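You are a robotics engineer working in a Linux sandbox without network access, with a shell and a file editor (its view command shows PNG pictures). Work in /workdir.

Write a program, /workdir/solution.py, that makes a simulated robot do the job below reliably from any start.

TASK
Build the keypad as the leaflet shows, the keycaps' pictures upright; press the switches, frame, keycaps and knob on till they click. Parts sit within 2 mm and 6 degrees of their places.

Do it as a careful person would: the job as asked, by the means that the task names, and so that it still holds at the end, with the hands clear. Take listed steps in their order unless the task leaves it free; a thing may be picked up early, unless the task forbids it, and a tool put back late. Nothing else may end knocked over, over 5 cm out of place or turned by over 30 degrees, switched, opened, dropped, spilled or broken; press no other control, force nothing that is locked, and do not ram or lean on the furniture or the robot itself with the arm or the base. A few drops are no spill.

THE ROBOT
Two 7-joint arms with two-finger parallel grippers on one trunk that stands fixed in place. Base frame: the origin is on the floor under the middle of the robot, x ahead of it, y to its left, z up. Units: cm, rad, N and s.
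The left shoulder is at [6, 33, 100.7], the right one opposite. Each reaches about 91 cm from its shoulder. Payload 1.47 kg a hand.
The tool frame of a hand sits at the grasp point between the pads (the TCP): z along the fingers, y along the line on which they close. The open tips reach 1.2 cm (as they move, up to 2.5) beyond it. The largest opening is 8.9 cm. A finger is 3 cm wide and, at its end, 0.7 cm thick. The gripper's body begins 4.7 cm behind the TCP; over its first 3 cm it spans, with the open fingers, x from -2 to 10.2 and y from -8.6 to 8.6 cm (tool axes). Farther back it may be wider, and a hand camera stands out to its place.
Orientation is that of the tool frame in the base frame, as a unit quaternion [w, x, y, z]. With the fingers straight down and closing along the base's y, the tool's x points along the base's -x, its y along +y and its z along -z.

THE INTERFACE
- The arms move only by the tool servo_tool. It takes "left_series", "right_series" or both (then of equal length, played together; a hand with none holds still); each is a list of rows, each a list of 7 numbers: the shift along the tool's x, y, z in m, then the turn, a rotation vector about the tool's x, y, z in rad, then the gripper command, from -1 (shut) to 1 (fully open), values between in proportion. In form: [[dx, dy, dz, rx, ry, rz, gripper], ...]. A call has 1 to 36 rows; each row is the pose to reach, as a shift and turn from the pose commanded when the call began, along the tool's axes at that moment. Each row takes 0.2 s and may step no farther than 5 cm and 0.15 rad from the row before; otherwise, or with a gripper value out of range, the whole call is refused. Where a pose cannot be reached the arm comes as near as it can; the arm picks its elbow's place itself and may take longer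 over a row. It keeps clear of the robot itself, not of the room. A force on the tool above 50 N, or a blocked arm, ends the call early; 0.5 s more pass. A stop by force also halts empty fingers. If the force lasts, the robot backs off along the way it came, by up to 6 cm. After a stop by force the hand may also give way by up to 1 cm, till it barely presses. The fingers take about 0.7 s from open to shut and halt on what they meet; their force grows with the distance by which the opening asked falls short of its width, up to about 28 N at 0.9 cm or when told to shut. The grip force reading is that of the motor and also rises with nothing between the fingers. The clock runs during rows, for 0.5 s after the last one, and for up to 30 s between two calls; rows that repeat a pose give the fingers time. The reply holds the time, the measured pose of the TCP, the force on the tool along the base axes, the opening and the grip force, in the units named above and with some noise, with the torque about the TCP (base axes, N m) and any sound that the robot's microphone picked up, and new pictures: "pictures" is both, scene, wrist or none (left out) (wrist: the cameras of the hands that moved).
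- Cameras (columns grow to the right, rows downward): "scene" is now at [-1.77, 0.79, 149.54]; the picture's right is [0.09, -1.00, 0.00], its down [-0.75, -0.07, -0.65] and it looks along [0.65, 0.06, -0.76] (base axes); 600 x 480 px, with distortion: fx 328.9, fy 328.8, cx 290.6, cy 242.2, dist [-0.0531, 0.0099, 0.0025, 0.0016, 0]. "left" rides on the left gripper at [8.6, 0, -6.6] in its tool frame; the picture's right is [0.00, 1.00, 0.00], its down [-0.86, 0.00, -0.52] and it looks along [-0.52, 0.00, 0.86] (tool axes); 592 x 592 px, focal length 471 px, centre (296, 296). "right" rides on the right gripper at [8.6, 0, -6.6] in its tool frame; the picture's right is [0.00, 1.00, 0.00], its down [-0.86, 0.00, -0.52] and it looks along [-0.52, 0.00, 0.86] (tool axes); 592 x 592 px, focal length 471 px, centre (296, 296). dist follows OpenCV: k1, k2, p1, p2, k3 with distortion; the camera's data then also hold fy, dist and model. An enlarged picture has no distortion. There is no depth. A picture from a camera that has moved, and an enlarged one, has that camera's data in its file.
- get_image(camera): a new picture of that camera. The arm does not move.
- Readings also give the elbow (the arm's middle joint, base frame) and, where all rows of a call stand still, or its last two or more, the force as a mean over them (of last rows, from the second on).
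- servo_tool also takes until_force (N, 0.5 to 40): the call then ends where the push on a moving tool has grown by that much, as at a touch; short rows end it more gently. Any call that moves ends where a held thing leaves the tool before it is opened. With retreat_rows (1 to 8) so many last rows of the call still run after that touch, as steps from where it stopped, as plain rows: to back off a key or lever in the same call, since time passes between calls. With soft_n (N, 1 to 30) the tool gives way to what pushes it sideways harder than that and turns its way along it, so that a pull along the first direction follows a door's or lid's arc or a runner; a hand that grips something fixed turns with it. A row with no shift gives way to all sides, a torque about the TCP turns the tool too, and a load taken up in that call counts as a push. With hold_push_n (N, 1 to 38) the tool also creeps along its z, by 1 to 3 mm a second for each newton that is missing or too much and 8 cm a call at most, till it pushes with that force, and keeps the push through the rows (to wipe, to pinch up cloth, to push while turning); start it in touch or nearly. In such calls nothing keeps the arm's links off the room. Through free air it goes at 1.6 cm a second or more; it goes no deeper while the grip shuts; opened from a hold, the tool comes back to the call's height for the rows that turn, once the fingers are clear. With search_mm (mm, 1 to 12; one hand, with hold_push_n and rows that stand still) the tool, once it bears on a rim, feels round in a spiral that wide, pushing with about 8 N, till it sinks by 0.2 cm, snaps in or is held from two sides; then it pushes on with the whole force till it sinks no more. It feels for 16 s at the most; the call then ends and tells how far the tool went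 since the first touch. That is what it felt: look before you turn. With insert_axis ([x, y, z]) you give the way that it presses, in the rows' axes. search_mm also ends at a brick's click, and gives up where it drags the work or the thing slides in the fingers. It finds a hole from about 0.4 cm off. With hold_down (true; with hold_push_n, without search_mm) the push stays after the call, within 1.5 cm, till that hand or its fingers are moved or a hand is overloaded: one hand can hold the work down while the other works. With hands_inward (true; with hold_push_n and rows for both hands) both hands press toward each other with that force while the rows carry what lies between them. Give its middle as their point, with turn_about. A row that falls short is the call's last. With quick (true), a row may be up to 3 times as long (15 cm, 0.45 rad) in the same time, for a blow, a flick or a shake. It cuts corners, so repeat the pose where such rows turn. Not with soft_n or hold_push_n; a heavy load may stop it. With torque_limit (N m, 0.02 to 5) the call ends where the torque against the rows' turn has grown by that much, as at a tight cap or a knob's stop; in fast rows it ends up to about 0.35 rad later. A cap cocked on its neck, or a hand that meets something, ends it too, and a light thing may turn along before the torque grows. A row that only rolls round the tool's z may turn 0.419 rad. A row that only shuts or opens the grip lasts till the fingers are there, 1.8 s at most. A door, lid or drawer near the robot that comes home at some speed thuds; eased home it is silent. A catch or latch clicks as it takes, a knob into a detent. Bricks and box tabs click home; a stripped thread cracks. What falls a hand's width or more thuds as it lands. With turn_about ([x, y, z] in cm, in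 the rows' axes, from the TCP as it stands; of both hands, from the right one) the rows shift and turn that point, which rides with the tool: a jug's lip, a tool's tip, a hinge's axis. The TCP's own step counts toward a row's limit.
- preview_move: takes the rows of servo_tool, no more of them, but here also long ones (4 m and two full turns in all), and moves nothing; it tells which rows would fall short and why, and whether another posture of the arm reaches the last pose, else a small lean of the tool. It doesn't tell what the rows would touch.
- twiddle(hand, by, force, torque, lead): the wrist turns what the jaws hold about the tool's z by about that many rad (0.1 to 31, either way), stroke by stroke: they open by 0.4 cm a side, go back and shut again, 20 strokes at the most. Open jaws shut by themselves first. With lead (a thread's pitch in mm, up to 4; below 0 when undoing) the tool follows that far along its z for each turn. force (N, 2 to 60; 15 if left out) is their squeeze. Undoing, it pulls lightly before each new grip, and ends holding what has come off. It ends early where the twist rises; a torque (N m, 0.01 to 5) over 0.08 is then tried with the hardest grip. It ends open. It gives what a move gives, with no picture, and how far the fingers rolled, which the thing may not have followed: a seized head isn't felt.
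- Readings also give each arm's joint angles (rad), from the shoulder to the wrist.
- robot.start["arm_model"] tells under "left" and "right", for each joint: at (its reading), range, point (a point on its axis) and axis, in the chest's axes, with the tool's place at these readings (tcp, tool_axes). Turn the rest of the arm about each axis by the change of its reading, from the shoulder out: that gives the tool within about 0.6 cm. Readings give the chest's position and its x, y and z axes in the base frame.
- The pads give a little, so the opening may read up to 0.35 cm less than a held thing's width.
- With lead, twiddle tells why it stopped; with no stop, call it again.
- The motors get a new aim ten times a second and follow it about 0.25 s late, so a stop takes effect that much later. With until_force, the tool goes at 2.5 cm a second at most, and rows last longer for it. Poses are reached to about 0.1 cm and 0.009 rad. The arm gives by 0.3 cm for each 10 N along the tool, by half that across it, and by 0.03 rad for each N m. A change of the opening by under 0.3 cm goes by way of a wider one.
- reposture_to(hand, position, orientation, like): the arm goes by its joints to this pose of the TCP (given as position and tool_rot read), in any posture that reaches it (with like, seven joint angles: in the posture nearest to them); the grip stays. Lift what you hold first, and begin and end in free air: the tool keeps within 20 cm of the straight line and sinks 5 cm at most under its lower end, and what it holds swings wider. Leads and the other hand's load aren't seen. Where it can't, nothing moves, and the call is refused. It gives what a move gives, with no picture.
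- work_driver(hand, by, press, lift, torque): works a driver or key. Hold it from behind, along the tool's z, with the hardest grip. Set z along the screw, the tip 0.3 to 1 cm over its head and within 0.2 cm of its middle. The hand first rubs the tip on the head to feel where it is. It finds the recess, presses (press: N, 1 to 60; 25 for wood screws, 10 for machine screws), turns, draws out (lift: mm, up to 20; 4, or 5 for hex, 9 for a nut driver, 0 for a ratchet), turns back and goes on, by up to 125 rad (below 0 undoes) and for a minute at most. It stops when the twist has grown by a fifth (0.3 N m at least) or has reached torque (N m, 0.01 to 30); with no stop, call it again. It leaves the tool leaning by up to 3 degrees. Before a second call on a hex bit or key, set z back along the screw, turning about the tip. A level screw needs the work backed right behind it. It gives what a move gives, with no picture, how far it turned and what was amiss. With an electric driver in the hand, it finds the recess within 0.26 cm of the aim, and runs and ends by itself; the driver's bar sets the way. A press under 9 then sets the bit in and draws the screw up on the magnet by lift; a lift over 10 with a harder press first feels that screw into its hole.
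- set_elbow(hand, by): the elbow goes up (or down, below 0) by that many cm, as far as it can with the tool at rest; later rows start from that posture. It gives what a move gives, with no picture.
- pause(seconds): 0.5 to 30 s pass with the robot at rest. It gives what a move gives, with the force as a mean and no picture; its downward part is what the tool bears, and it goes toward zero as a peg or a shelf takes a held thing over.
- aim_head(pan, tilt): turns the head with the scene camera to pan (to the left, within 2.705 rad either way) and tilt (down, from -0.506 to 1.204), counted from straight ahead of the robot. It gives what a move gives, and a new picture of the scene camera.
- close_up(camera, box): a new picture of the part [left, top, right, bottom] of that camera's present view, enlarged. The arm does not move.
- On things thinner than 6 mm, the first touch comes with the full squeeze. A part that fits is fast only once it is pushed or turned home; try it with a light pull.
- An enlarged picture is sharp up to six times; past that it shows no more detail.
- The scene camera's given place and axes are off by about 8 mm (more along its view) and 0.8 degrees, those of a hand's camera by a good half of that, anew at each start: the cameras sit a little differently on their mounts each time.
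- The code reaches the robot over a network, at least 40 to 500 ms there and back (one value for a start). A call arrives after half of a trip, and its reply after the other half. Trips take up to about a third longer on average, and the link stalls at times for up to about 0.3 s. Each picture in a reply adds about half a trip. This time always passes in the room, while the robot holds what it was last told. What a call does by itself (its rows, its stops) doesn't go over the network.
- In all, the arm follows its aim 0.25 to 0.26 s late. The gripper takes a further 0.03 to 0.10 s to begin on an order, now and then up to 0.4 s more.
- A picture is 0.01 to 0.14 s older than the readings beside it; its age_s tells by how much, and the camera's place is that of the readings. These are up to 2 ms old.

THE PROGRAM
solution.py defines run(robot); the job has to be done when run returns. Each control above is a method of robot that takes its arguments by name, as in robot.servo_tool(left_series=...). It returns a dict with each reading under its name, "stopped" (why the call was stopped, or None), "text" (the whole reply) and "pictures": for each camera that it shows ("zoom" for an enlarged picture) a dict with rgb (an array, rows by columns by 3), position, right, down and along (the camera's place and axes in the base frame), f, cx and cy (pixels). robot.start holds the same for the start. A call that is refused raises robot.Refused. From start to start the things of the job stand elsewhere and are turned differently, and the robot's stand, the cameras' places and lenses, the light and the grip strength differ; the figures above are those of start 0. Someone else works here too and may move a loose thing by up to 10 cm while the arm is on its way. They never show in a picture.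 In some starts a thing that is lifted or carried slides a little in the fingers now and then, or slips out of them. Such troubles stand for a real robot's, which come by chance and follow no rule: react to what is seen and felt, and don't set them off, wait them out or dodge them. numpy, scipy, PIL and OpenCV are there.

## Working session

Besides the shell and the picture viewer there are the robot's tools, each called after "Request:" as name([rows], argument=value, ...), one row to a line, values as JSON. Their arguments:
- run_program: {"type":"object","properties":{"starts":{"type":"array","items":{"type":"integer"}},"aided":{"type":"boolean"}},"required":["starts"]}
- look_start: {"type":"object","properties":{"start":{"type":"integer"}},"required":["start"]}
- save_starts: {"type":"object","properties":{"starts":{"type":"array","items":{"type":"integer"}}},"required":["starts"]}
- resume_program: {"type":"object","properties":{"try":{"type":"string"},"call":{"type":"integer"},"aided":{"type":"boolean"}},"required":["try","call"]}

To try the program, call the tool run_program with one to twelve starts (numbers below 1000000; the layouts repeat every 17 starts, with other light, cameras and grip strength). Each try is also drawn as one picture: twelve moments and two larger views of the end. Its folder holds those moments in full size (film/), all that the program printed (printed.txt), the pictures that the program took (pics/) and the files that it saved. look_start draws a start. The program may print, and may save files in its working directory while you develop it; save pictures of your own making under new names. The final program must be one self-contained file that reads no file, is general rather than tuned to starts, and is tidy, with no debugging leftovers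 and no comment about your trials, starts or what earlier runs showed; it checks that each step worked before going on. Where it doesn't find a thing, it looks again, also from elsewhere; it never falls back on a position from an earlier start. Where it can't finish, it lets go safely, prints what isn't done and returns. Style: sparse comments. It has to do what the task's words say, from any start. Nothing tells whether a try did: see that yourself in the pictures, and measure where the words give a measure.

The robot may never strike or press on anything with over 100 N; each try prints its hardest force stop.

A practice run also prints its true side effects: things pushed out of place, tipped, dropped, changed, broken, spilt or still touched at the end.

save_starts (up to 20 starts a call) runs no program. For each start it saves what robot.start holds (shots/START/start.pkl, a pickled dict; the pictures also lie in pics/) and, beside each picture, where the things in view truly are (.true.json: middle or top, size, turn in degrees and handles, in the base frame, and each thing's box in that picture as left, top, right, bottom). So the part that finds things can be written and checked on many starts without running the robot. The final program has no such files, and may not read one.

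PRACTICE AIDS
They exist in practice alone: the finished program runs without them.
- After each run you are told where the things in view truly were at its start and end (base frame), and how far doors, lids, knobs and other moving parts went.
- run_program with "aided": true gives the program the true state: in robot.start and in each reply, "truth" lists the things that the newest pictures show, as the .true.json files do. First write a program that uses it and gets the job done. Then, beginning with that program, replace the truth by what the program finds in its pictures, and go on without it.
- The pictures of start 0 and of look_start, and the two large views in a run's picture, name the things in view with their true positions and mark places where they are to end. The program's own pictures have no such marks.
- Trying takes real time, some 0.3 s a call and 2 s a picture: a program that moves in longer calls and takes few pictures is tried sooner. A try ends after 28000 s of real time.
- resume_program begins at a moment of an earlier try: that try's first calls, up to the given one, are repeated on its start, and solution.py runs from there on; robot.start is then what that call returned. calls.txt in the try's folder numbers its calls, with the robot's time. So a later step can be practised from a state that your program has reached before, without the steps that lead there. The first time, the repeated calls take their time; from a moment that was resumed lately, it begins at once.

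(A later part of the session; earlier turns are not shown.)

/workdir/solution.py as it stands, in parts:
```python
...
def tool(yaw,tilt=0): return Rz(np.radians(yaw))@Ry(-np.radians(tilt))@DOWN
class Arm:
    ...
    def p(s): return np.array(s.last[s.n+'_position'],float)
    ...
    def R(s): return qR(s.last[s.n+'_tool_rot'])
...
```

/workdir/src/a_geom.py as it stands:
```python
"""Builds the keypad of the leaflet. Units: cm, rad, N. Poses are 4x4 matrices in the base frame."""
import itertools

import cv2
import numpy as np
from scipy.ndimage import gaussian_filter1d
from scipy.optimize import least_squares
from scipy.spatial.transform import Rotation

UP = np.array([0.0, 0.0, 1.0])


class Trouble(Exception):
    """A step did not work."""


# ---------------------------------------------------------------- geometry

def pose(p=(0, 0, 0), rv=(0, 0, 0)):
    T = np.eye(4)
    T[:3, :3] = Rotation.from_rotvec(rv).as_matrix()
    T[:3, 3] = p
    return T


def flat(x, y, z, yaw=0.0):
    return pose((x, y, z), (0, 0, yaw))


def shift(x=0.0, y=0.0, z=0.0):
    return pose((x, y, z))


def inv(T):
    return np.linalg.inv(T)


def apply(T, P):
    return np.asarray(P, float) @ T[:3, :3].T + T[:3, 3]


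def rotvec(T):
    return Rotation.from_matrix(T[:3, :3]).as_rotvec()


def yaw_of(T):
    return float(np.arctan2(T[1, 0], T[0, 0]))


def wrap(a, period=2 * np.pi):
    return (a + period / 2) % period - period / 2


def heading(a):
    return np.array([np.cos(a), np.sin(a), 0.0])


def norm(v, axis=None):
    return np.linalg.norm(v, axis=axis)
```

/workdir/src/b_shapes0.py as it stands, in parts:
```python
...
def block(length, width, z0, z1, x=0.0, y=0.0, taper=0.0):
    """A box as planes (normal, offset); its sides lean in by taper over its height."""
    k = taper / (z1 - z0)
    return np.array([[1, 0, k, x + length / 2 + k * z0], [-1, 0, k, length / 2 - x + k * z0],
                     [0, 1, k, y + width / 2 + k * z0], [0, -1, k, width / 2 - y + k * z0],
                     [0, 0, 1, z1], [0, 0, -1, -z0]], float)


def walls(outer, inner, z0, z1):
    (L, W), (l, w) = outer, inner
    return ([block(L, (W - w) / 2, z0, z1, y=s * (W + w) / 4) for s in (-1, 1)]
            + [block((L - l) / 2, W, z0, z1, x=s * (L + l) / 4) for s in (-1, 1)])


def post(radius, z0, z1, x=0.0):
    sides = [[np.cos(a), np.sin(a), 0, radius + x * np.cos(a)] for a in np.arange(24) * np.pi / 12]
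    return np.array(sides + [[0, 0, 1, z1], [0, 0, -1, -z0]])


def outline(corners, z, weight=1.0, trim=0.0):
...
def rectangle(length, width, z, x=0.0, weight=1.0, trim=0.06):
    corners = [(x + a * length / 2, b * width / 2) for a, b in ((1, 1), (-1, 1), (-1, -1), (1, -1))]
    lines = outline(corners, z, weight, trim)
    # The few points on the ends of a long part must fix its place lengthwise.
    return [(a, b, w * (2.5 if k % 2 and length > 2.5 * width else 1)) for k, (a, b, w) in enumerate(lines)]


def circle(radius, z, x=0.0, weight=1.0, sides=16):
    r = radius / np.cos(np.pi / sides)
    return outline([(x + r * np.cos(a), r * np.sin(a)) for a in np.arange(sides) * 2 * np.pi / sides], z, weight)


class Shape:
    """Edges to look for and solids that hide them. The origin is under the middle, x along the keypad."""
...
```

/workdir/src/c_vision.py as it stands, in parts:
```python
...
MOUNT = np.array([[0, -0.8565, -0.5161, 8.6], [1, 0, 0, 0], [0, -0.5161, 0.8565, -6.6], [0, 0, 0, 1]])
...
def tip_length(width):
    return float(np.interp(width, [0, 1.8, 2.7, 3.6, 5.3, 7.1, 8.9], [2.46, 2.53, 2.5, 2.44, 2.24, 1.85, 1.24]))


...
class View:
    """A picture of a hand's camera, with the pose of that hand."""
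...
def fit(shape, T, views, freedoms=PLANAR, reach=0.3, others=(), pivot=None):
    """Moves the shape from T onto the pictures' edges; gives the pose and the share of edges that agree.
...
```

```bash
cd /workdir; cat > src/b_shapes1.py <<'E'
KEYS = [-5.10 + 1.905 * k for k in range(5)]
SHAFT = 5.04
RIM = 1.72

# Outlines of the keycaps' pictures in tenths of a mm, upright, in the leaflet's order from left to right.
ICONS = {
    "microphone": [[(0, -10), (-10, -6), (-15, 3), (-15, 40), (-10, 49), (0, 52), (10, 49), (15, 40), (15, 3), (10, -6)],
                   [(-23, -53), (-23, -45), (-4, -45), (-4, -29), (-28, -17), (-35, 9), (-27, 11), (-21, -12), (0, -21),
                    (21, -12), (27, 11), (35, 9), (28, -17), (4, -29), (4, -45), (23, -45), (23, -53)]],
    "camera": [[(-52, -21), (-52, 21), (-46, 27), (14, 27), (20, 21), (20, -21), (14, -27), (-46, -27)],
               [(20, 0), (53, 26), (53, -26)]],
    "screen": [[(-53, -32), (-53, 47), (53, 47), (53, -32)], [(-45, -24), (-45, 39), (45, 39), (45, -24)],
               [(-7, -18), (-7, 4), (-24, 4), (0, 33), (24, 4), (7, 4), (7, -18)],
               [(-26, -52), (-26, -43), (26, -43), (26, -52)]],
    "chat": [[(-34, -49), (-31, -20), (-44, -16), (-50, -5), (-50, 31), (-45, 42), (-34, 46), (34, 46), (45, 42),
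              (50, 31), (50, -5), (45, -16), (34, -20), (-1, -20)]],
    "exit": [[(19, -29), (19, -6), (-18, -6), (-18, 6), (19, 6), (19, 29), (55, 0)],
             [(-48, -52), (-48, 52), (1, 52), (1, 42), (-38, 42), (-38, -42), (1, -42), (1, -52)]],
}
CAP_TOP = 1.14


def case_shape():
    lines = (rectangle(15.11, 5.2, 1.44, trim=0.4, weight=0.6) + rectangle(15.05, 5.1, 0, trim=0.4, weight=0.4)
             + rectangle(14.5, 4.6, RIM, trim=0.2) + rectangle(13.81, 3.72, RIM)
             + rectangle(12.99, 2.7, 1.45) + rectangle(12.99, 2.7, 0.51, weight=0.3))
    solids = (walls((15.11, 5.2), (13.81, 3.72), 0.1, 1.44) + walls((14.5, 4.6), (13.81, 3.72), 0, RIM)
              + walls((13.9, 3.8), (12.99, 2.7), 0, 1.45) + [block(15.0, 5.05, 0, 0.51)])
    return Shape(lines, solids, 0.3)


def slab(length, width, height, lines=(), solids=()):
    return Shape(rectangle(length, width, height) + rectangle(length, width, 0) + list(lines),
                 [block(length, width, 0, height), *solids], 0.3)


def board_shape():
    dots = sum((circle(0.205, 0.14, x, sides=8) for x in KEYS), [])
    encoder = rectangle(1.21, 1.22, 0.63, SHAFT) + circle(0.26, 2.2, SHAFT, sides=8)
    return slab(12.87, 2.6, 0.14, dots + encoder, [block(1.21, 1.22, 0, 0.63, SHAFT), post(0.3, 0, 2.15, SHAFT)])


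def plate_shape():
    holes = sum((rectangle(1.41, 1.41, 0.26, x) for x in KEYS), []) + circle(0.43, 0.26, SHAFT, sides=12)
    return slab(13.67, 3.61, 0.26, holes)


def frame_shape():
    lines = (rectangle(15.26, 5.39, 0.9, trim=0.4) + rectangle(15.26, 5.39, 0, trim=0.4)
             + rectangle(12.77, 2.49, 0.9) + rectangle(12.77, 2.49, 0.37))
    return Shape(lines, walls((15.26, 5.39), (12.77, 2.49), 0.37, 0.9) + walls((15.26, 5.39), (14.7, 4.8), 0, 0.9), 0.3)


def switch_shape():
    a, b = 0.2, 0.06
    cross = [(a, b), (b, b), (b, a), (-b, a), (-b, b), (-a, b), (-a, -b), (-b, -b), (-b, -a), (b, -a), (b, -b), (a, -b)]
    lines = (rectangle(1.565, 1.565, 1.03, trim=0.12) + rectangle(1.565, 1.565, 0.5, trim=0.12, weight=0.6)
             + rectangle(1.35, 1.35, 0, trim=0.12, weight=0.6) + rectangle(0.647, 0.647, 1.13, weight=1.5)
             + outline(cross, 1.61, 0.6))
    solids = [block(1.565, 1.565, 0.5, 1.03), block(1.35, 1.35, 0, 0.5), block(0.647, 0.647, 1, 1.13),
              block(2 * a, 2 * b, 1, 1.61), block(2 * b, 2 * a, 1, 1.61)]
    return Shape(lines, solids, 0.1)


def cap_shape(icon):
    lines = rectangle(1.85, 1.85, 0, trim=0.15) + rectangle(1.42, 1.42, CAP_TOP, trim=0.12, weight=0.6)
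    for x, y in itertools.product((-1, 1), repeat=2):
        foot, knee, top = (np.array([x * r, y * r, z]) for r, z in ((0.9, 0.03), (0.9, 0.45), (0.71, CAP_TOP)))
        lines += [(foot, knee, 0.6), (knee, top, 0.6)]
    for corners in ICONS[icon]:
        lines += outline(np.array(corners) / 100, CAP_TOP, 1.5)
    return Shape(lines, [block(1.8, 1.8, 0.45, CAP_TOP, taper=0.2), block(1.8, 1.8, 0, 0.45)], 0.1)


def knob_shape():
    lines = circle(0.95, 1.75, sides=32) + circle(1.05, 1.64, sides=32) + circle(1.05, 0, sides=32)
    return Shape(lines, [post(1.03, 0, 1.64), post(0.93, 0, 1.75)], 0.1)


E
cat > src/d_hand.py <<'E'
# ---------------------------------------------------------------- hands

DOWN = np.diag([-1.0, 1.0, -1.0, 1.0])
ARM, WRIST_BACK, WRIST_SIDE = 64.9, 24.7, 7.6


def tool_pose(p, yaw, lean=0.0):
    """Fingers down, the camera looking along yaw; a positive lean swings the fingers that way too."""
    return flat(*p, yaw) @ pose(rv=(0, -lean, 0)) @ DOWN


def split(T):
    """The tool's orientation as a swing from straight down and a yaw."""
    axis = np.cross(-UP, T[:3, 2])
    swing = axis / max(norm(axis), 1e-9) * np.arccos(np.clip(-T[2, 2], -1, 1))
    return swing, yaw_of(pose(rv=-swing) @ T @ DOWN)


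def raised(T, height):
    return shift(z=height) @ T


class Hand:
    def __init__(self, robot, name):
        self.robot, self.name = robot, name
        self.side = 1 if name == "left" else -1
        self.shoulder = np.array([6.0, 33.0 * self.side, 100.7])
        self.mount = MOUNT.copy()
        self.read(robot.start)
        self.aim, self.opening = self.tool, self.width

    def read(self, reply):
        w, x, y, z = reply[self.name + "_tool_rot"]
        self.tool = pose(reply[self.name + "_position"], Rotation.from_quat([x, y, z, w]).as_rotvec())
        self.width = reply[self.name + "_grip_width"]
        self.force = np.array(reply[self.name + "_ft_force"], float)
        self.wound = reply[self.name + "_joint angles"][6] + np.pi
        self.stopped, self.text = reply.get("stopped"), reply.get("text", "")

    def bearing(self, p):
        return float(np.arctan2(p[1] - self.shoulder[1], p[0] - self.shoulder[0]))

    def winding(self, T):
        """Roughly how far the last joint stands from its stop."""
        return (self.side * (split(T)[1] - self.bearing(T[:3, 3]))) % (2 * np.pi)

    def slack(self, T):
        """How many cm of reach are to spare at T; below 0 it is out of reach."""
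        v = T[:3, 3] - WRIST_BACK * T[:3, 2] - self.shoulder
        along = v @ T[:3, 2]
        stretch = np.hypot(along, norm(v - along * T[:3, 2]) - WRIST_SIDE)
        return min(ARM - stretch, stretch - 22, 30 * (np.pi - abs(self.winding(T) - np.pi) - 0.15))

    def path(self, start, end, wound, step):
        (swing0, yaw0), (swing1, yaw1) = split(start), split(end)
        turn = wrap(yaw1 - yaw0)
        wound += wrap(self.winding(start) - wound)
        after = wound + self.side * (turn - self.bearing(end[:3, 3]) + self.bearing(start[:3, 3]))
        if abs(turn) > 0.3 and not 0 <= after <= 2 * np.pi:
            turn += self.side * (after % (2 * np.pi) - after)
            after %= 2 * np.pi
        rows = max(norm(end[:3, 3] - start[:3, 3]) / step, (abs(turn) + norm(swing1 - swing0)) / 0.14, 1e-6)
        n = int(np.ceil(rows))
        marks = np.cumsum([0.5] + [1.0] * (n - 1) + [0.5]) / n if n > 2 else np.arange(1, n + 1) / n
        return [pose(start[:3, 3] + s * (end[:3, 3] - start[:3, 3]), swing0 + s * (swing1 - swing0))
                @ flat(0, 0, 0, yaw0 + s * turn) @ DOWN for s in marks], after

    def send(self, poses, **options):
        steps = [inv(self.aim) @ T for T in poses]
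        grip = float(np.clip(self.opening / 4.44 - 1, -1, 1))
        rows = [[*map(float, S[:3, 3] / 100), *map(float, rotvec(S)), grip] for S in steps]
        self.read(self.robot.servo_tool(**{self.name + "_series": rows}, **options))
        miss = inv(poses[-1]) @ self.tool
        arrived = not self.stopped and norm(miss[:3, 3]) < 0.6 and norm(rotvec(miss)) < 0.04
        if not arrived or "hold_push_n" in options:
            self.aim = self.tool
        else:
            # The joints land with some scatter, so the reading corrects the aim only in part.
            self.aim = poses[-1] @ pose(0.45 * miss[:3, 3], 0.45 * rotvec(miss))
        return arrived

    def move(self, *targets, step=4.0, **options):
        """Goes through the targets in straight lines; False if it was stopped or fell short."""
        poses, wound = [], self.wound
        for start, end in zip((self.aim,) + targets, targets):
            part, wound = self.path(start, end, wound, step)
            poses += part
        poses += [poses[-1]] * 2
        while poses:
            n = 1
            while n < min(36, len(poses)) and norm(rotvec(inv(self.aim) @ poses[n])) < 2.9:
                n += 1
            if not self.send(poses[:n], **options) and (self.stopped or n == len(poses)):
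                return False
            poses = poses[n:]
        return True

    def go(self, *targets, **options):
        if not self.move(*targets, **options):
            raise Trouble(f"the {self.name} hand did not arrive ({self.stopped})")

    def settle(self, T, points, tolerance, height=0.08, tries=14):
        """Repeats a small move till the given points of the tool frame are sideways within the tolerance."""
        for k in range(tries):
            error = apply(self.tool, points) - apply(T, points)
            if norm(error[:, :2], 1).max() < tolerance * (1 + 0.06 * k) and abs(error[:, 2].mean()) < height:
                return True
            self.go(T)
        return False

    def open_to(self, width, rows=2):
        self.opening = width
        aim = self.aim
        self.send([aim] * rows)
        if not self.stopped:
            self.aim = aim

    def look(self, points=None):
        """A picture, enlarged so as to hold the given points."""
        if points is not None:
            q = apply(inv(self.tool @ self.mount), points)
            uv = np.clip(296 + 471 * q[:, :2] / np.maximum(q[:, 2:], 1), 0, 592)
            size = int(np.clip(np.ptp(uv, axis=0).max() + 8, 100, 592))
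            if size < 540:
                left, top = (int(c) for c in np.clip((uv.min(0) + uv.max(0) - size) / 2, 0, 592 - size))
                reply = self.robot.close_up(camera=self.name, box=[left, top, left + size, top + size])
                return View(reply["pictures"]["zoom"], self.tool, self.width, self)
        return View(self.robot.get_image(camera=self.name)["pictures"][self.name], self.tool, self.width, self)


E
cat > src/x_rec.py <<'E'
import pickle, time
np.set_printoptions(precision=3,suppress=True,linewidth=170)
LOG=[]
class Rec:
    def __init__(s,robot): s._r=robot; s.start=robot.start; s.Refused=robot.Refused; s.truth={}; s.n=0; s.note(robot.start)
    def note(s,r):
        if r.get('truth'): s.seen=r['truth']
    def __getattr__(s,k):
        f=getattr(s._r,k)
        def g(**kw):
            r=f(**kw); s.n+=1; s.note(r); LOG.append((k,kw,dict(r)))
            ex=[l for l in r['text'].split('\n') if not l.startswith(('time_s','left_','right_','chest','head pan','left joints','right joints')) and 'times; it has' not in l]
            if ex and k not in('get_image','close_up'): print('   #',s.n,k,' / '.join(ex)[:260])
            return r
        return g
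def save(): pickle.dump(LOG,open('log.pkl','wb'))
def tpose(t): return flat(t['centre'][0],t['centre'][1],t['foot_top_z'][0],np.radians(t['yaw']))
def desc(T): return f"{T[:3,3].round(3)} rv{np.degrees(rotvec(T)).round(2)}"
def box_points(T,L,W,H): return apply(T,[(a*L/2,b*W/2,z) for a in(-1,1) for b in(-1,1) for z in(0,H)])
E
cat > exp.py <<'E'
def run(robot):
    robot=Rec(robot)
    try: main(robot)
    finally: save()
def main(robot):
    L=Hand(robot,'left'); R=Hand(robot,'right')
    L.mount=MOUNT@pose([-0.161,-0.241,0.358],[-0.0078,-0.0026,0.0027]); R.mount=MOUNT@pose([-0.118,0.291,0.211],[0.009,0.001,0])
    TR=robot.start['truth']
    def find(n,i=0): return tpose([t for t in TR if t['name']==n][i])
    def show(*n): print('   truth',[(t['name'],t['centre'],t['yaw'],t['tilt'],t['foot_top_z']) for t in robot.seen if t['name'] in n])
    R.go(tool_pose((35,-30,100),-0.5))
    CASE=case_shape(); Tc=find('keypad case'); placed=[]
    for name,sh,dims,seat,below in (('damping pad',slab(12.76,2.54,0.2),(12.76,2.54,0.2),0.51,0.03),('circuit board',board_shape(),(12.87,2.6,0.14),0.71,0.03),('brass plate',plate_shape(),(13.67,3.61,0.26),1.45,0.0)):
        T=find(name); w=dims[1]
        G=tool_pose((0,0,tip_length(w)-below),np.pi)
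        L.opening=w+1.4
        L.go(raised(L.aim,max(0,80-L.aim[2,3])),raised(T@G,4))
        v=L.look(box_points(T,*dims)); T,a=fit(sh,T,[v]); print(name,desc(T),a)
        L.go(T@G,step=1.5); ok=L.settle(T@G,[(0,0,2.5)],0.1,0.03); print(ok,robot.n,desc(inv(T@G)@L.tool))
        H=inv(L.tool)@T
        L.open_to(0); print('width',L.width); L.go(raised(L.aim,4),step=1.5)
        G2=raised(Tc@inv(H),6.0); L.go(G2)
        v=L.look(); Th,a=fit(sh,L.tool@H,[v],(0,1,5,2,4),0.2); print('in hand',desc(inv(L.tool@H)@Th),a, 'y,yaw',desc(inv(L.tool)@Th@DOWN)); H=inv(L.tool)@Th
        Tc,a=fit(CASE,Tc,[v],others=[(sh,Th)]+[(s,Tc@shift(z=z)) for s,z in placed]); print('case',desc(Tc),a)
        G2=Tc@shift(z=RIM+below+0.08)@inv(H)
        L.go(raised(G2,0.5),step=1.5); L.go(G2); n=robot.n
        ok=L.settle(G2,apply(H,[(-6.4,0,0),(6.4,0,0)]),0.03,0.05); print('settle',ok,robot.n-n,desc(inv(Tc)@L.tool@H),L.force)
        v=L.look(); show(name,'keypad case')
        L.open_to(w+0.8); L.go(raised(L.aim,4),step=1.5); v=L.look(); show(name,'keypad case')
        T,a=fit(sh,Tc@shift(z=seat),[v],(0,1,5,2,4),0.2,others=[(CASE,Tc)]); print('seated',desc(inv(Tc)@T),a)
        placed.append((sh,seat))
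        L.open_to(0)
        for x in(-4,2):
            P=Tc@tool_pose((x,0,2.46+seat+dims[2]),np.pi); L.go(raised(P,2),raised(P,0.5)); L.move(raised(P,-0.3),step=0.15,until_force=3); print('touch',x,L.tool[2,3]-P[2,3],L.force); L.go(raised(P,2.5))
        print('calls',robot.n)
    L.opening=6; L.go(raised(L.aim,5)); L.look(); show('keypad case','damping pad','circuit board','brass plate')
E
cat > b0.sh <<'E'
cat src/a_geom.py src/b_shapes0.py src/b_shapes1.py src/c_vision.py src/d_hand.py src/x_rec.py exp.py > solution.py
E
sh b0.sh
```

```text
(no output)
```

Request:
run_program(starts=[0], aided=true)

```text
start 0: the program crashed; ended at 1 s after 1 calls; force stops 0; side effects: none; picture: runs/006_start0/film.png
truly, at the start (base frame, cm): keypad case middle [62.7, 7.6, 72.9], turned -57.0 degrees; damping pad middle [54.7, 27.1, 73.9], turned -83.0 degrees; circuit board middle [61.6, 27.9, 74.9], turned -83.0 degrees; brass plate middle [69.1, 28.9, 73.9], turned -83.0 degrees; key switch middle [51.1, 0.9, 72.8], turned -30.0 degrees; keycap middle [76.6, -16.0, 72.6], turned 117.0 degrees; key switch middle [60.3, -8.9, 72.8], turned -7.0 degrees; keycap middle [63.5, -14.2, 72.6], turned 42.0 degrees; key switch middle [81.7, -18.6, 72.8], turned 104.0 degrees; keycap middle [71.7, -15.4, 72.6], turned 127.0 degrees; key switch middle [63.9, -5.9, 72.8], turned -73.0 degrees; keycap middle [55.8, -15.0, 72.6], turned 18.0 degrees; key switch middle [68.1, -9.6, 72.8], turned 114.0 degrees; keycap middle [63.8, -22.0, 72.6], turned 102.0 degrees; top frame middle [77.8, 29.9, 74.2], turned -83.0 degrees; volume knob middle [80.8, -3.7, 72.9], turned -125.0 degrees
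truly, at the end (base frame, cm): keypad case middle [62.7, 7.6, 72.9], turned -57.0 degrees; damping pad middle [54.7, 27.1, 73.9], turned -83.0 degrees; circuit board middle [61.6, 27.9, 74.9], turned -83.0 degrees; brass plate middle [69.1, 28.9, 73.9], turned -83.0 degrees; key switch middle [51.1, 0.9, 72.8], turned -30.0 degrees; keycap middle [76.6, -16.0, 72.6], turned 117.0 degrees; key switch middle [60.3, -8.9, 72.8], turned -7.0 degrees; keycap middle [63.5, -14.2, 72.6], turned 42.0 degrees; key switch middle [81.7, -18.6, 72.8], turned 104.0 degrees; keycap middle [71.7, -15.4, 72.6], turned 127.0 degrees; key switch middle [63.9, -5.9, 72.8], turned -73.0 degrees; keycap middle [55.8, -15.0, 72.6], turned 18.0 degrees; key switch middle [68.1, -9.6, 72.8], turned 114.0 degrees; keycap middle [63.8, -22.0, 72.6], turned 102.0 degrees; top frame middle [77.8, 29.9, 74.2], turned -83.0 degrees; volume knob middle [80.8, -3.7, 72.9], turned -125.0 degrees
   # 1 servo_tool the right forearm leant on something, up to 17 N / stops so far: 1 / stopped in row 3 (right hand): the arm was blocked (forearm on something outside); the commanded pose is now the measured one
Traceback (most recent call last):
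  File "solution.py", line 529, in run
    try: main(robot)
         ~~~~^^^^^^^
  File "solution.py", line 537, in main
    R.go(tool_pose((35,-30,100),-0.5))
    ~~~~^^^^^^^^^^^^^^^^^^^^^^^^^^^^^^
  File "solution.py", line 477, in go
    raise Trouble(f"the {self.name} hand did not arrive ({self.stopped})")
<run_path>.Trouble: the right hand did not arrive (stopped in row 3 (right hand): the arm was blocked (forearm on something outside); the commanded pose is now the measured one)
```

```bash
cd /workdir; cat $(ls -d runs/* | tail -1)/printed.txt | cut -c1-220
```

```text
   # 1 servo_tool the right forearm leant on something, up to 17 N / stops so far: 1 / stopped in row 3 (right hand): the arm was blocked (forearm on something outside); the commanded pose is now the measured one
Traceback (most recent call last):
  File "solution.py", line 529, in run
    try: main(robot)
         ~~~~^^^^^^^
  File "solution.py", line 537, in main
    R.go(tool_pose((35,-30,100),-0.5))
    ~~~~^^^^^^^^^^^^^^^^^^^^^^^^^^^^^^
  File "solution.py", line 477, in go
    raise Trouble(f"the {self.name} hand did not arrive ({self.stopped})")
<run_path>.Trouble: the right hand did not arrive (stopped in row 3 (right hand): the arm was blocked (forearm on something outside); the commanded pose is now the measured one)
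```

```bash
cd /workdir && ls && cat exp.py && cat src/d_hand.py
```

```text
b0.sh
ba0.py
dev.py
exp.py
icons.pkl
m2.py
m3.py
m4.py
m5.py
meas.py
mont.py
mountL0.pkl
mountR0.pkl
pics
runs
shots
solution.py
src
start0
v
def run(robot):
    robot=Rec(robot)
    try: main(robot)
    finally: save()
def main(robot):
    L=Hand(robot,'left'); R=Hand(robot,'right')
    L.mount=MOUNT@pose([-0.161,-0.241,0.358],[-0.0078,-0.0026,0.0027]); R.mount=MOUNT@pose([-0.118,0.291,0.211],[0.009,0.001,0])
    TR=robot.start['truth']
    def find(n,i=0): return tpose([t for t in TR if t['name']==n][i])
    def show(*n): print('   truth',[(t['name'],t['centre'],t['yaw'],t['tilt'],t['foot_top_z']) for t in robot.seen if t['name'] in n])
    R.go(tool_pose((35,-30,100),-0.5))
    CASE=case_shape(); Tc=find('keypad case'); placed=[]
    for name,sh,dims,seat,below in (('damping pad',slab(12.76,2.54,0.2),(12.76,2.54,0.2),0.51,0.03),('circuit board',board_shape(),(12.87,2.6,0.14),0.71,0.03),('brass plate',plate_shape(),(13.67,3.61,0.26),1.45,0.0)):
        T=find(name); w=dims[1]
        G=tool_pose((0,0,tip_length(w)-below),np.pi)
        L.opening=w+1.4
        L.go(raised(L.aim,max(0,80-L.aim[2,3])),raised(T@G,4))
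        v=L.look(box_points(T,*dims)); T,a=fit(sh,T,[v]); print(name,desc(T),a)
        L.go(T@G,step=1.5); ok=L.settle(T@G,[(0,0,2.5)],0.1,0.03); print(ok,robot.n,desc(inv(T@G)@L.tool))
        H=inv(L.tool)@T
        L.open_to(0); print('width',L.width); L.go(raised(L.aim,4),step=1.5)
        G2=raised(Tc@inv(H),6.0); L.go(G2)
        v=L.look(); Th,a=fit(sh,L.tool@H,[v],(0,1,5,2,4),0.2); print('in hand',desc(inv(L.tool@H)@Th),a, 'y,yaw',desc(inv(L.tool)@Th@DOWN)); H=inv(L.tool)@Th
        Tc,a=fit(CASE,Tc,[v],others=[(sh,Th)]+[(s,Tc@shift(z=z)) for s,z in placed]); print('case',desc(Tc),a)
        G2=Tc@shift(z=RIM+below+0.08)@inv(H)
        L.go(raised(G2,0.5),step=1.5); L.go(G2); n=robot.n
        ok=L.settle(G2,apply(H,[(-6.4,0,0),(6.4,0,0)]),0.03,0.05); print('settle',ok,robot.n-n,desc(inv(Tc)@L.tool@H),L.force)
        v=L.look(); show(name,'keypad case')
        L.open_to(w+0.8); L.go(raised(L.aim,4),step=1.5); v=L.look(); show(name,'keypad case')
        T,a=fit(sh,Tc@shift(z=seat),[v],(0,1,5,2,4),0.2,others=[(CASE,Tc)]); print('seated',desc(inv(Tc)@T),a)
        placed.append((sh,seat))
        L.open_to(0)
        for x in(-4,2):
            P=Tc@tool_pose((x,0,2.46+seat+dims[2]),np.pi); L.go(raised(P,2),raised(P,0.5)); L.move(raised(P,-0.3),step=0.15,until_force=3); print('touch',x,L.tool[2,3]-P[2,3],L.force); L.go(raised(P,2.5))
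        print('calls',robot.n)
    L.opening=6; L.go(raised(L.aim,5)); L.look(); show('keypad case','damping pad','circuit board','brass plate')
# ---------------------------------------------------------------- hands

DOWN = np.diag([-1.0, 1.0, -1.0, 1.0])
ARM, WRIST_BACK, WRIST_SIDE = 64.9, 24.7, 7.6


def tool_pose(p, yaw, lean=0.0):
    """Fingers down, the camera looking along yaw; a positive lean swings the fingers that way too."""
    return flat(*p, yaw) @ pose(rv=(0, -lean, 0)) @ DOWN


def split(T):
    """The tool's orientation as a swing from straight down and a yaw."""
    axis = np.cross(-UP, T[:3, 2])
    swing = axis / max(norm(axis), 1e-9) * np.arccos(np.clip(-T[2, 2], -1, 1))
    return swing, yaw_of(pose(rv=-swing) @ T @ DOWN)


def raised(T, height):
    return shift(z=height) @ T


class Hand:
    def __init__(self, robot, name):
        self.robot, self.name = robot, name
        self.side = 1 if name == "left" else -1
        self.shoulder = np.array([6.0, 33.0 * self.side, 100.7])
        self.mount = MOUNT.copy()
        self.read(robot.start)
        self.aim, self.opening = self.tool, self.width

    def read(self, reply):
        w, x, y, z = reply[self.name + "_tool_rot"]
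        self.tool = pose(reply[self.name + "_position"], Rotation.from_quat([x, y, z, w]).as_rotvec())
        self.width = reply[self.name + "_grip_width"]
        self.force = np.array(reply[self.name + "_ft_force"], float)
        self.wound = reply[self.name + "_joint angles"][6] + np.pi
        self.stopped, self.text = reply.get("stopped"), reply.get("text", "")

    def bearing(self, p):
        return float(np.arctan2(p[1] - self.shoulder[1], p[0] - self.shoulder[0]))

    def winding(self, T):
        """Roughly how far the last joint stands from its stop."""
        return (self.side * (split(T)[1] - self.bearing(T[:3, 3]))) % (2 * np.pi)

    def slack(self, T):
        """How many cm of reach are to spare at T; below 0 it is out of reach."""
        v = T[:3, 3] - WRIST_BACK * T[:3, 2] - self.shoulder
        along = v @ T[:3, 2]
        stretch = np.hypot(along, norm(v - along * T[:3, 2]) - WRIST_SIDE)
        return min(ARM - stretch, stretch - 22, 30 * (np.pi - abs(self.winding(T) - np.pi) - 0.15))

    def path(self, start, end, wound, step):
        (swing0, yaw0), (swing1, yaw1) = split(start), split(end)
        turn = wrap(yaw1 - yaw0)
        wound += wrap(self.winding(start) - wound)
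        after = wound + self.side * (turn - self.bearing(end[:3, 3]) + self.bearing(start[:3, 3]))
        if abs(turn) > 0.3 and not 0 <= after <= 2 * np.pi:
            turn += self.side * (after % (2 * np.pi) - after)
            after %= 2 * np.pi
        rows = max(norm(end[:3, 3] - start[:3, 3]) / step, (abs(turn) + norm(swing1 - swing0)) / 0.14, 1e-6)
        n = int(np.ceil(rows))
        marks = np.cumsum([0.5] + [1.0] * (n - 1) + [0.5]) / n if n > 2 else np.arange(1, n + 1) / n
        return [pose(start[:3, 3] + s * (end[:3, 3] - start[:3, 3]), swing0 + s * (swing1 - swing0))
                @ flat(0, 0, 0, yaw0 + s * turn) @ DOWN for s in marks], after

    def send(self, poses, **options):
        steps = [inv(self.aim) @ T for T in poses]
        grip = float(np.clip(self.opening / 4.44 - 1, -1, 1))
        rows = [[*map(float, S[:3, 3] / 100), *map(float, rotvec(S)), grip] for S in steps]
        self.read(self.robot.servo_tool(**{self.name + "_series": rows}, **options))
        miss = inv(poses[-1]) @ self.tool
        arrived = not self.stopped and norm(miss[:3, 3]) < 0.6 and norm(rotvec(miss)) < 0.04
        if not arrived or "hold_push_n" in options:
            self.aim = self.tool
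        else:
            # The joints land with some scatter, so the reading corrects the aim only in part.
            self.aim = poses[-1] @ pose(0.45 * miss[:3, 3], 0.45 * rotvec(miss))
        return arrived

    def move(self, *targets, step=4.0, **options):
        """Goes through the targets in straight lines; False if it was stopped or fell short."""
        poses, wound = [], self.wound
        for start, end in zip((self.aim,) + targets, targets):
            part, wound = self.path(start, end, wound, step)
            poses += part
        poses += [poses[-1]] * 2
        while poses:
            n = 1
            while n < min(36, len(poses)) and norm(rotvec(inv(self.aim) @ poses[n])) < 2.9:
                n += 1
            if not self.send(poses[:n], **options) and (self.stopped or n == len(poses)):
                return False
            poses = poses[n:]
        return True

    def go(self, *targets, **options):
        if not self.move(*targets, **options):
            raise Trouble(f"the {self.name} hand did not arrive ({self.stopped})")

    def settle(self, T, points, tolerance, height=0.08, tries=14):
        """Repeats a small move till the given points of the tool frame are sideways within the tolerance."""
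        for k in range(tries):
            error = apply(self.tool, points) - apply(T, points)
            if norm(error[:, :2], 1).max() < tolerance * (1 + 0.06 * k) and abs(error[:, 2].mean()) < height:
                return True
            self.go(T)
        return False

    def open_to(self, width, rows=2):
        self.opening = width
        aim = self.aim
        self.send([aim] * rows)
        if not self.stopped:
            self.aim = aim

    def look(self, points=None):
        """A picture, enlarged so as to hold the given points."""
        if points is not None:
            q = apply(inv(self.tool @ self.mount), points)
            uv = np.clip(296 + 471 * q[:, :2] / np.maximum(q[:, 2:], 1), 0, 592)
            size = int(np.clip(np.ptp(uv, axis=0).max() + 8, 100, 592))
            if size < 540:
                left, top = (int(c) for c in np.clip((uv.min(0) + uv.max(0) - size) / 2, 0, 592 - size))
                reply = self.robot.close_up(camera=self.name, box=[left, top, left + size, top + size])
                return View(reply["pictures"]["zoom"], self.tool, self.width, self)
        return View(self.robot.get_image(camera=self.name)["pictures"][self.name], self.tool, self.width, self)
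```

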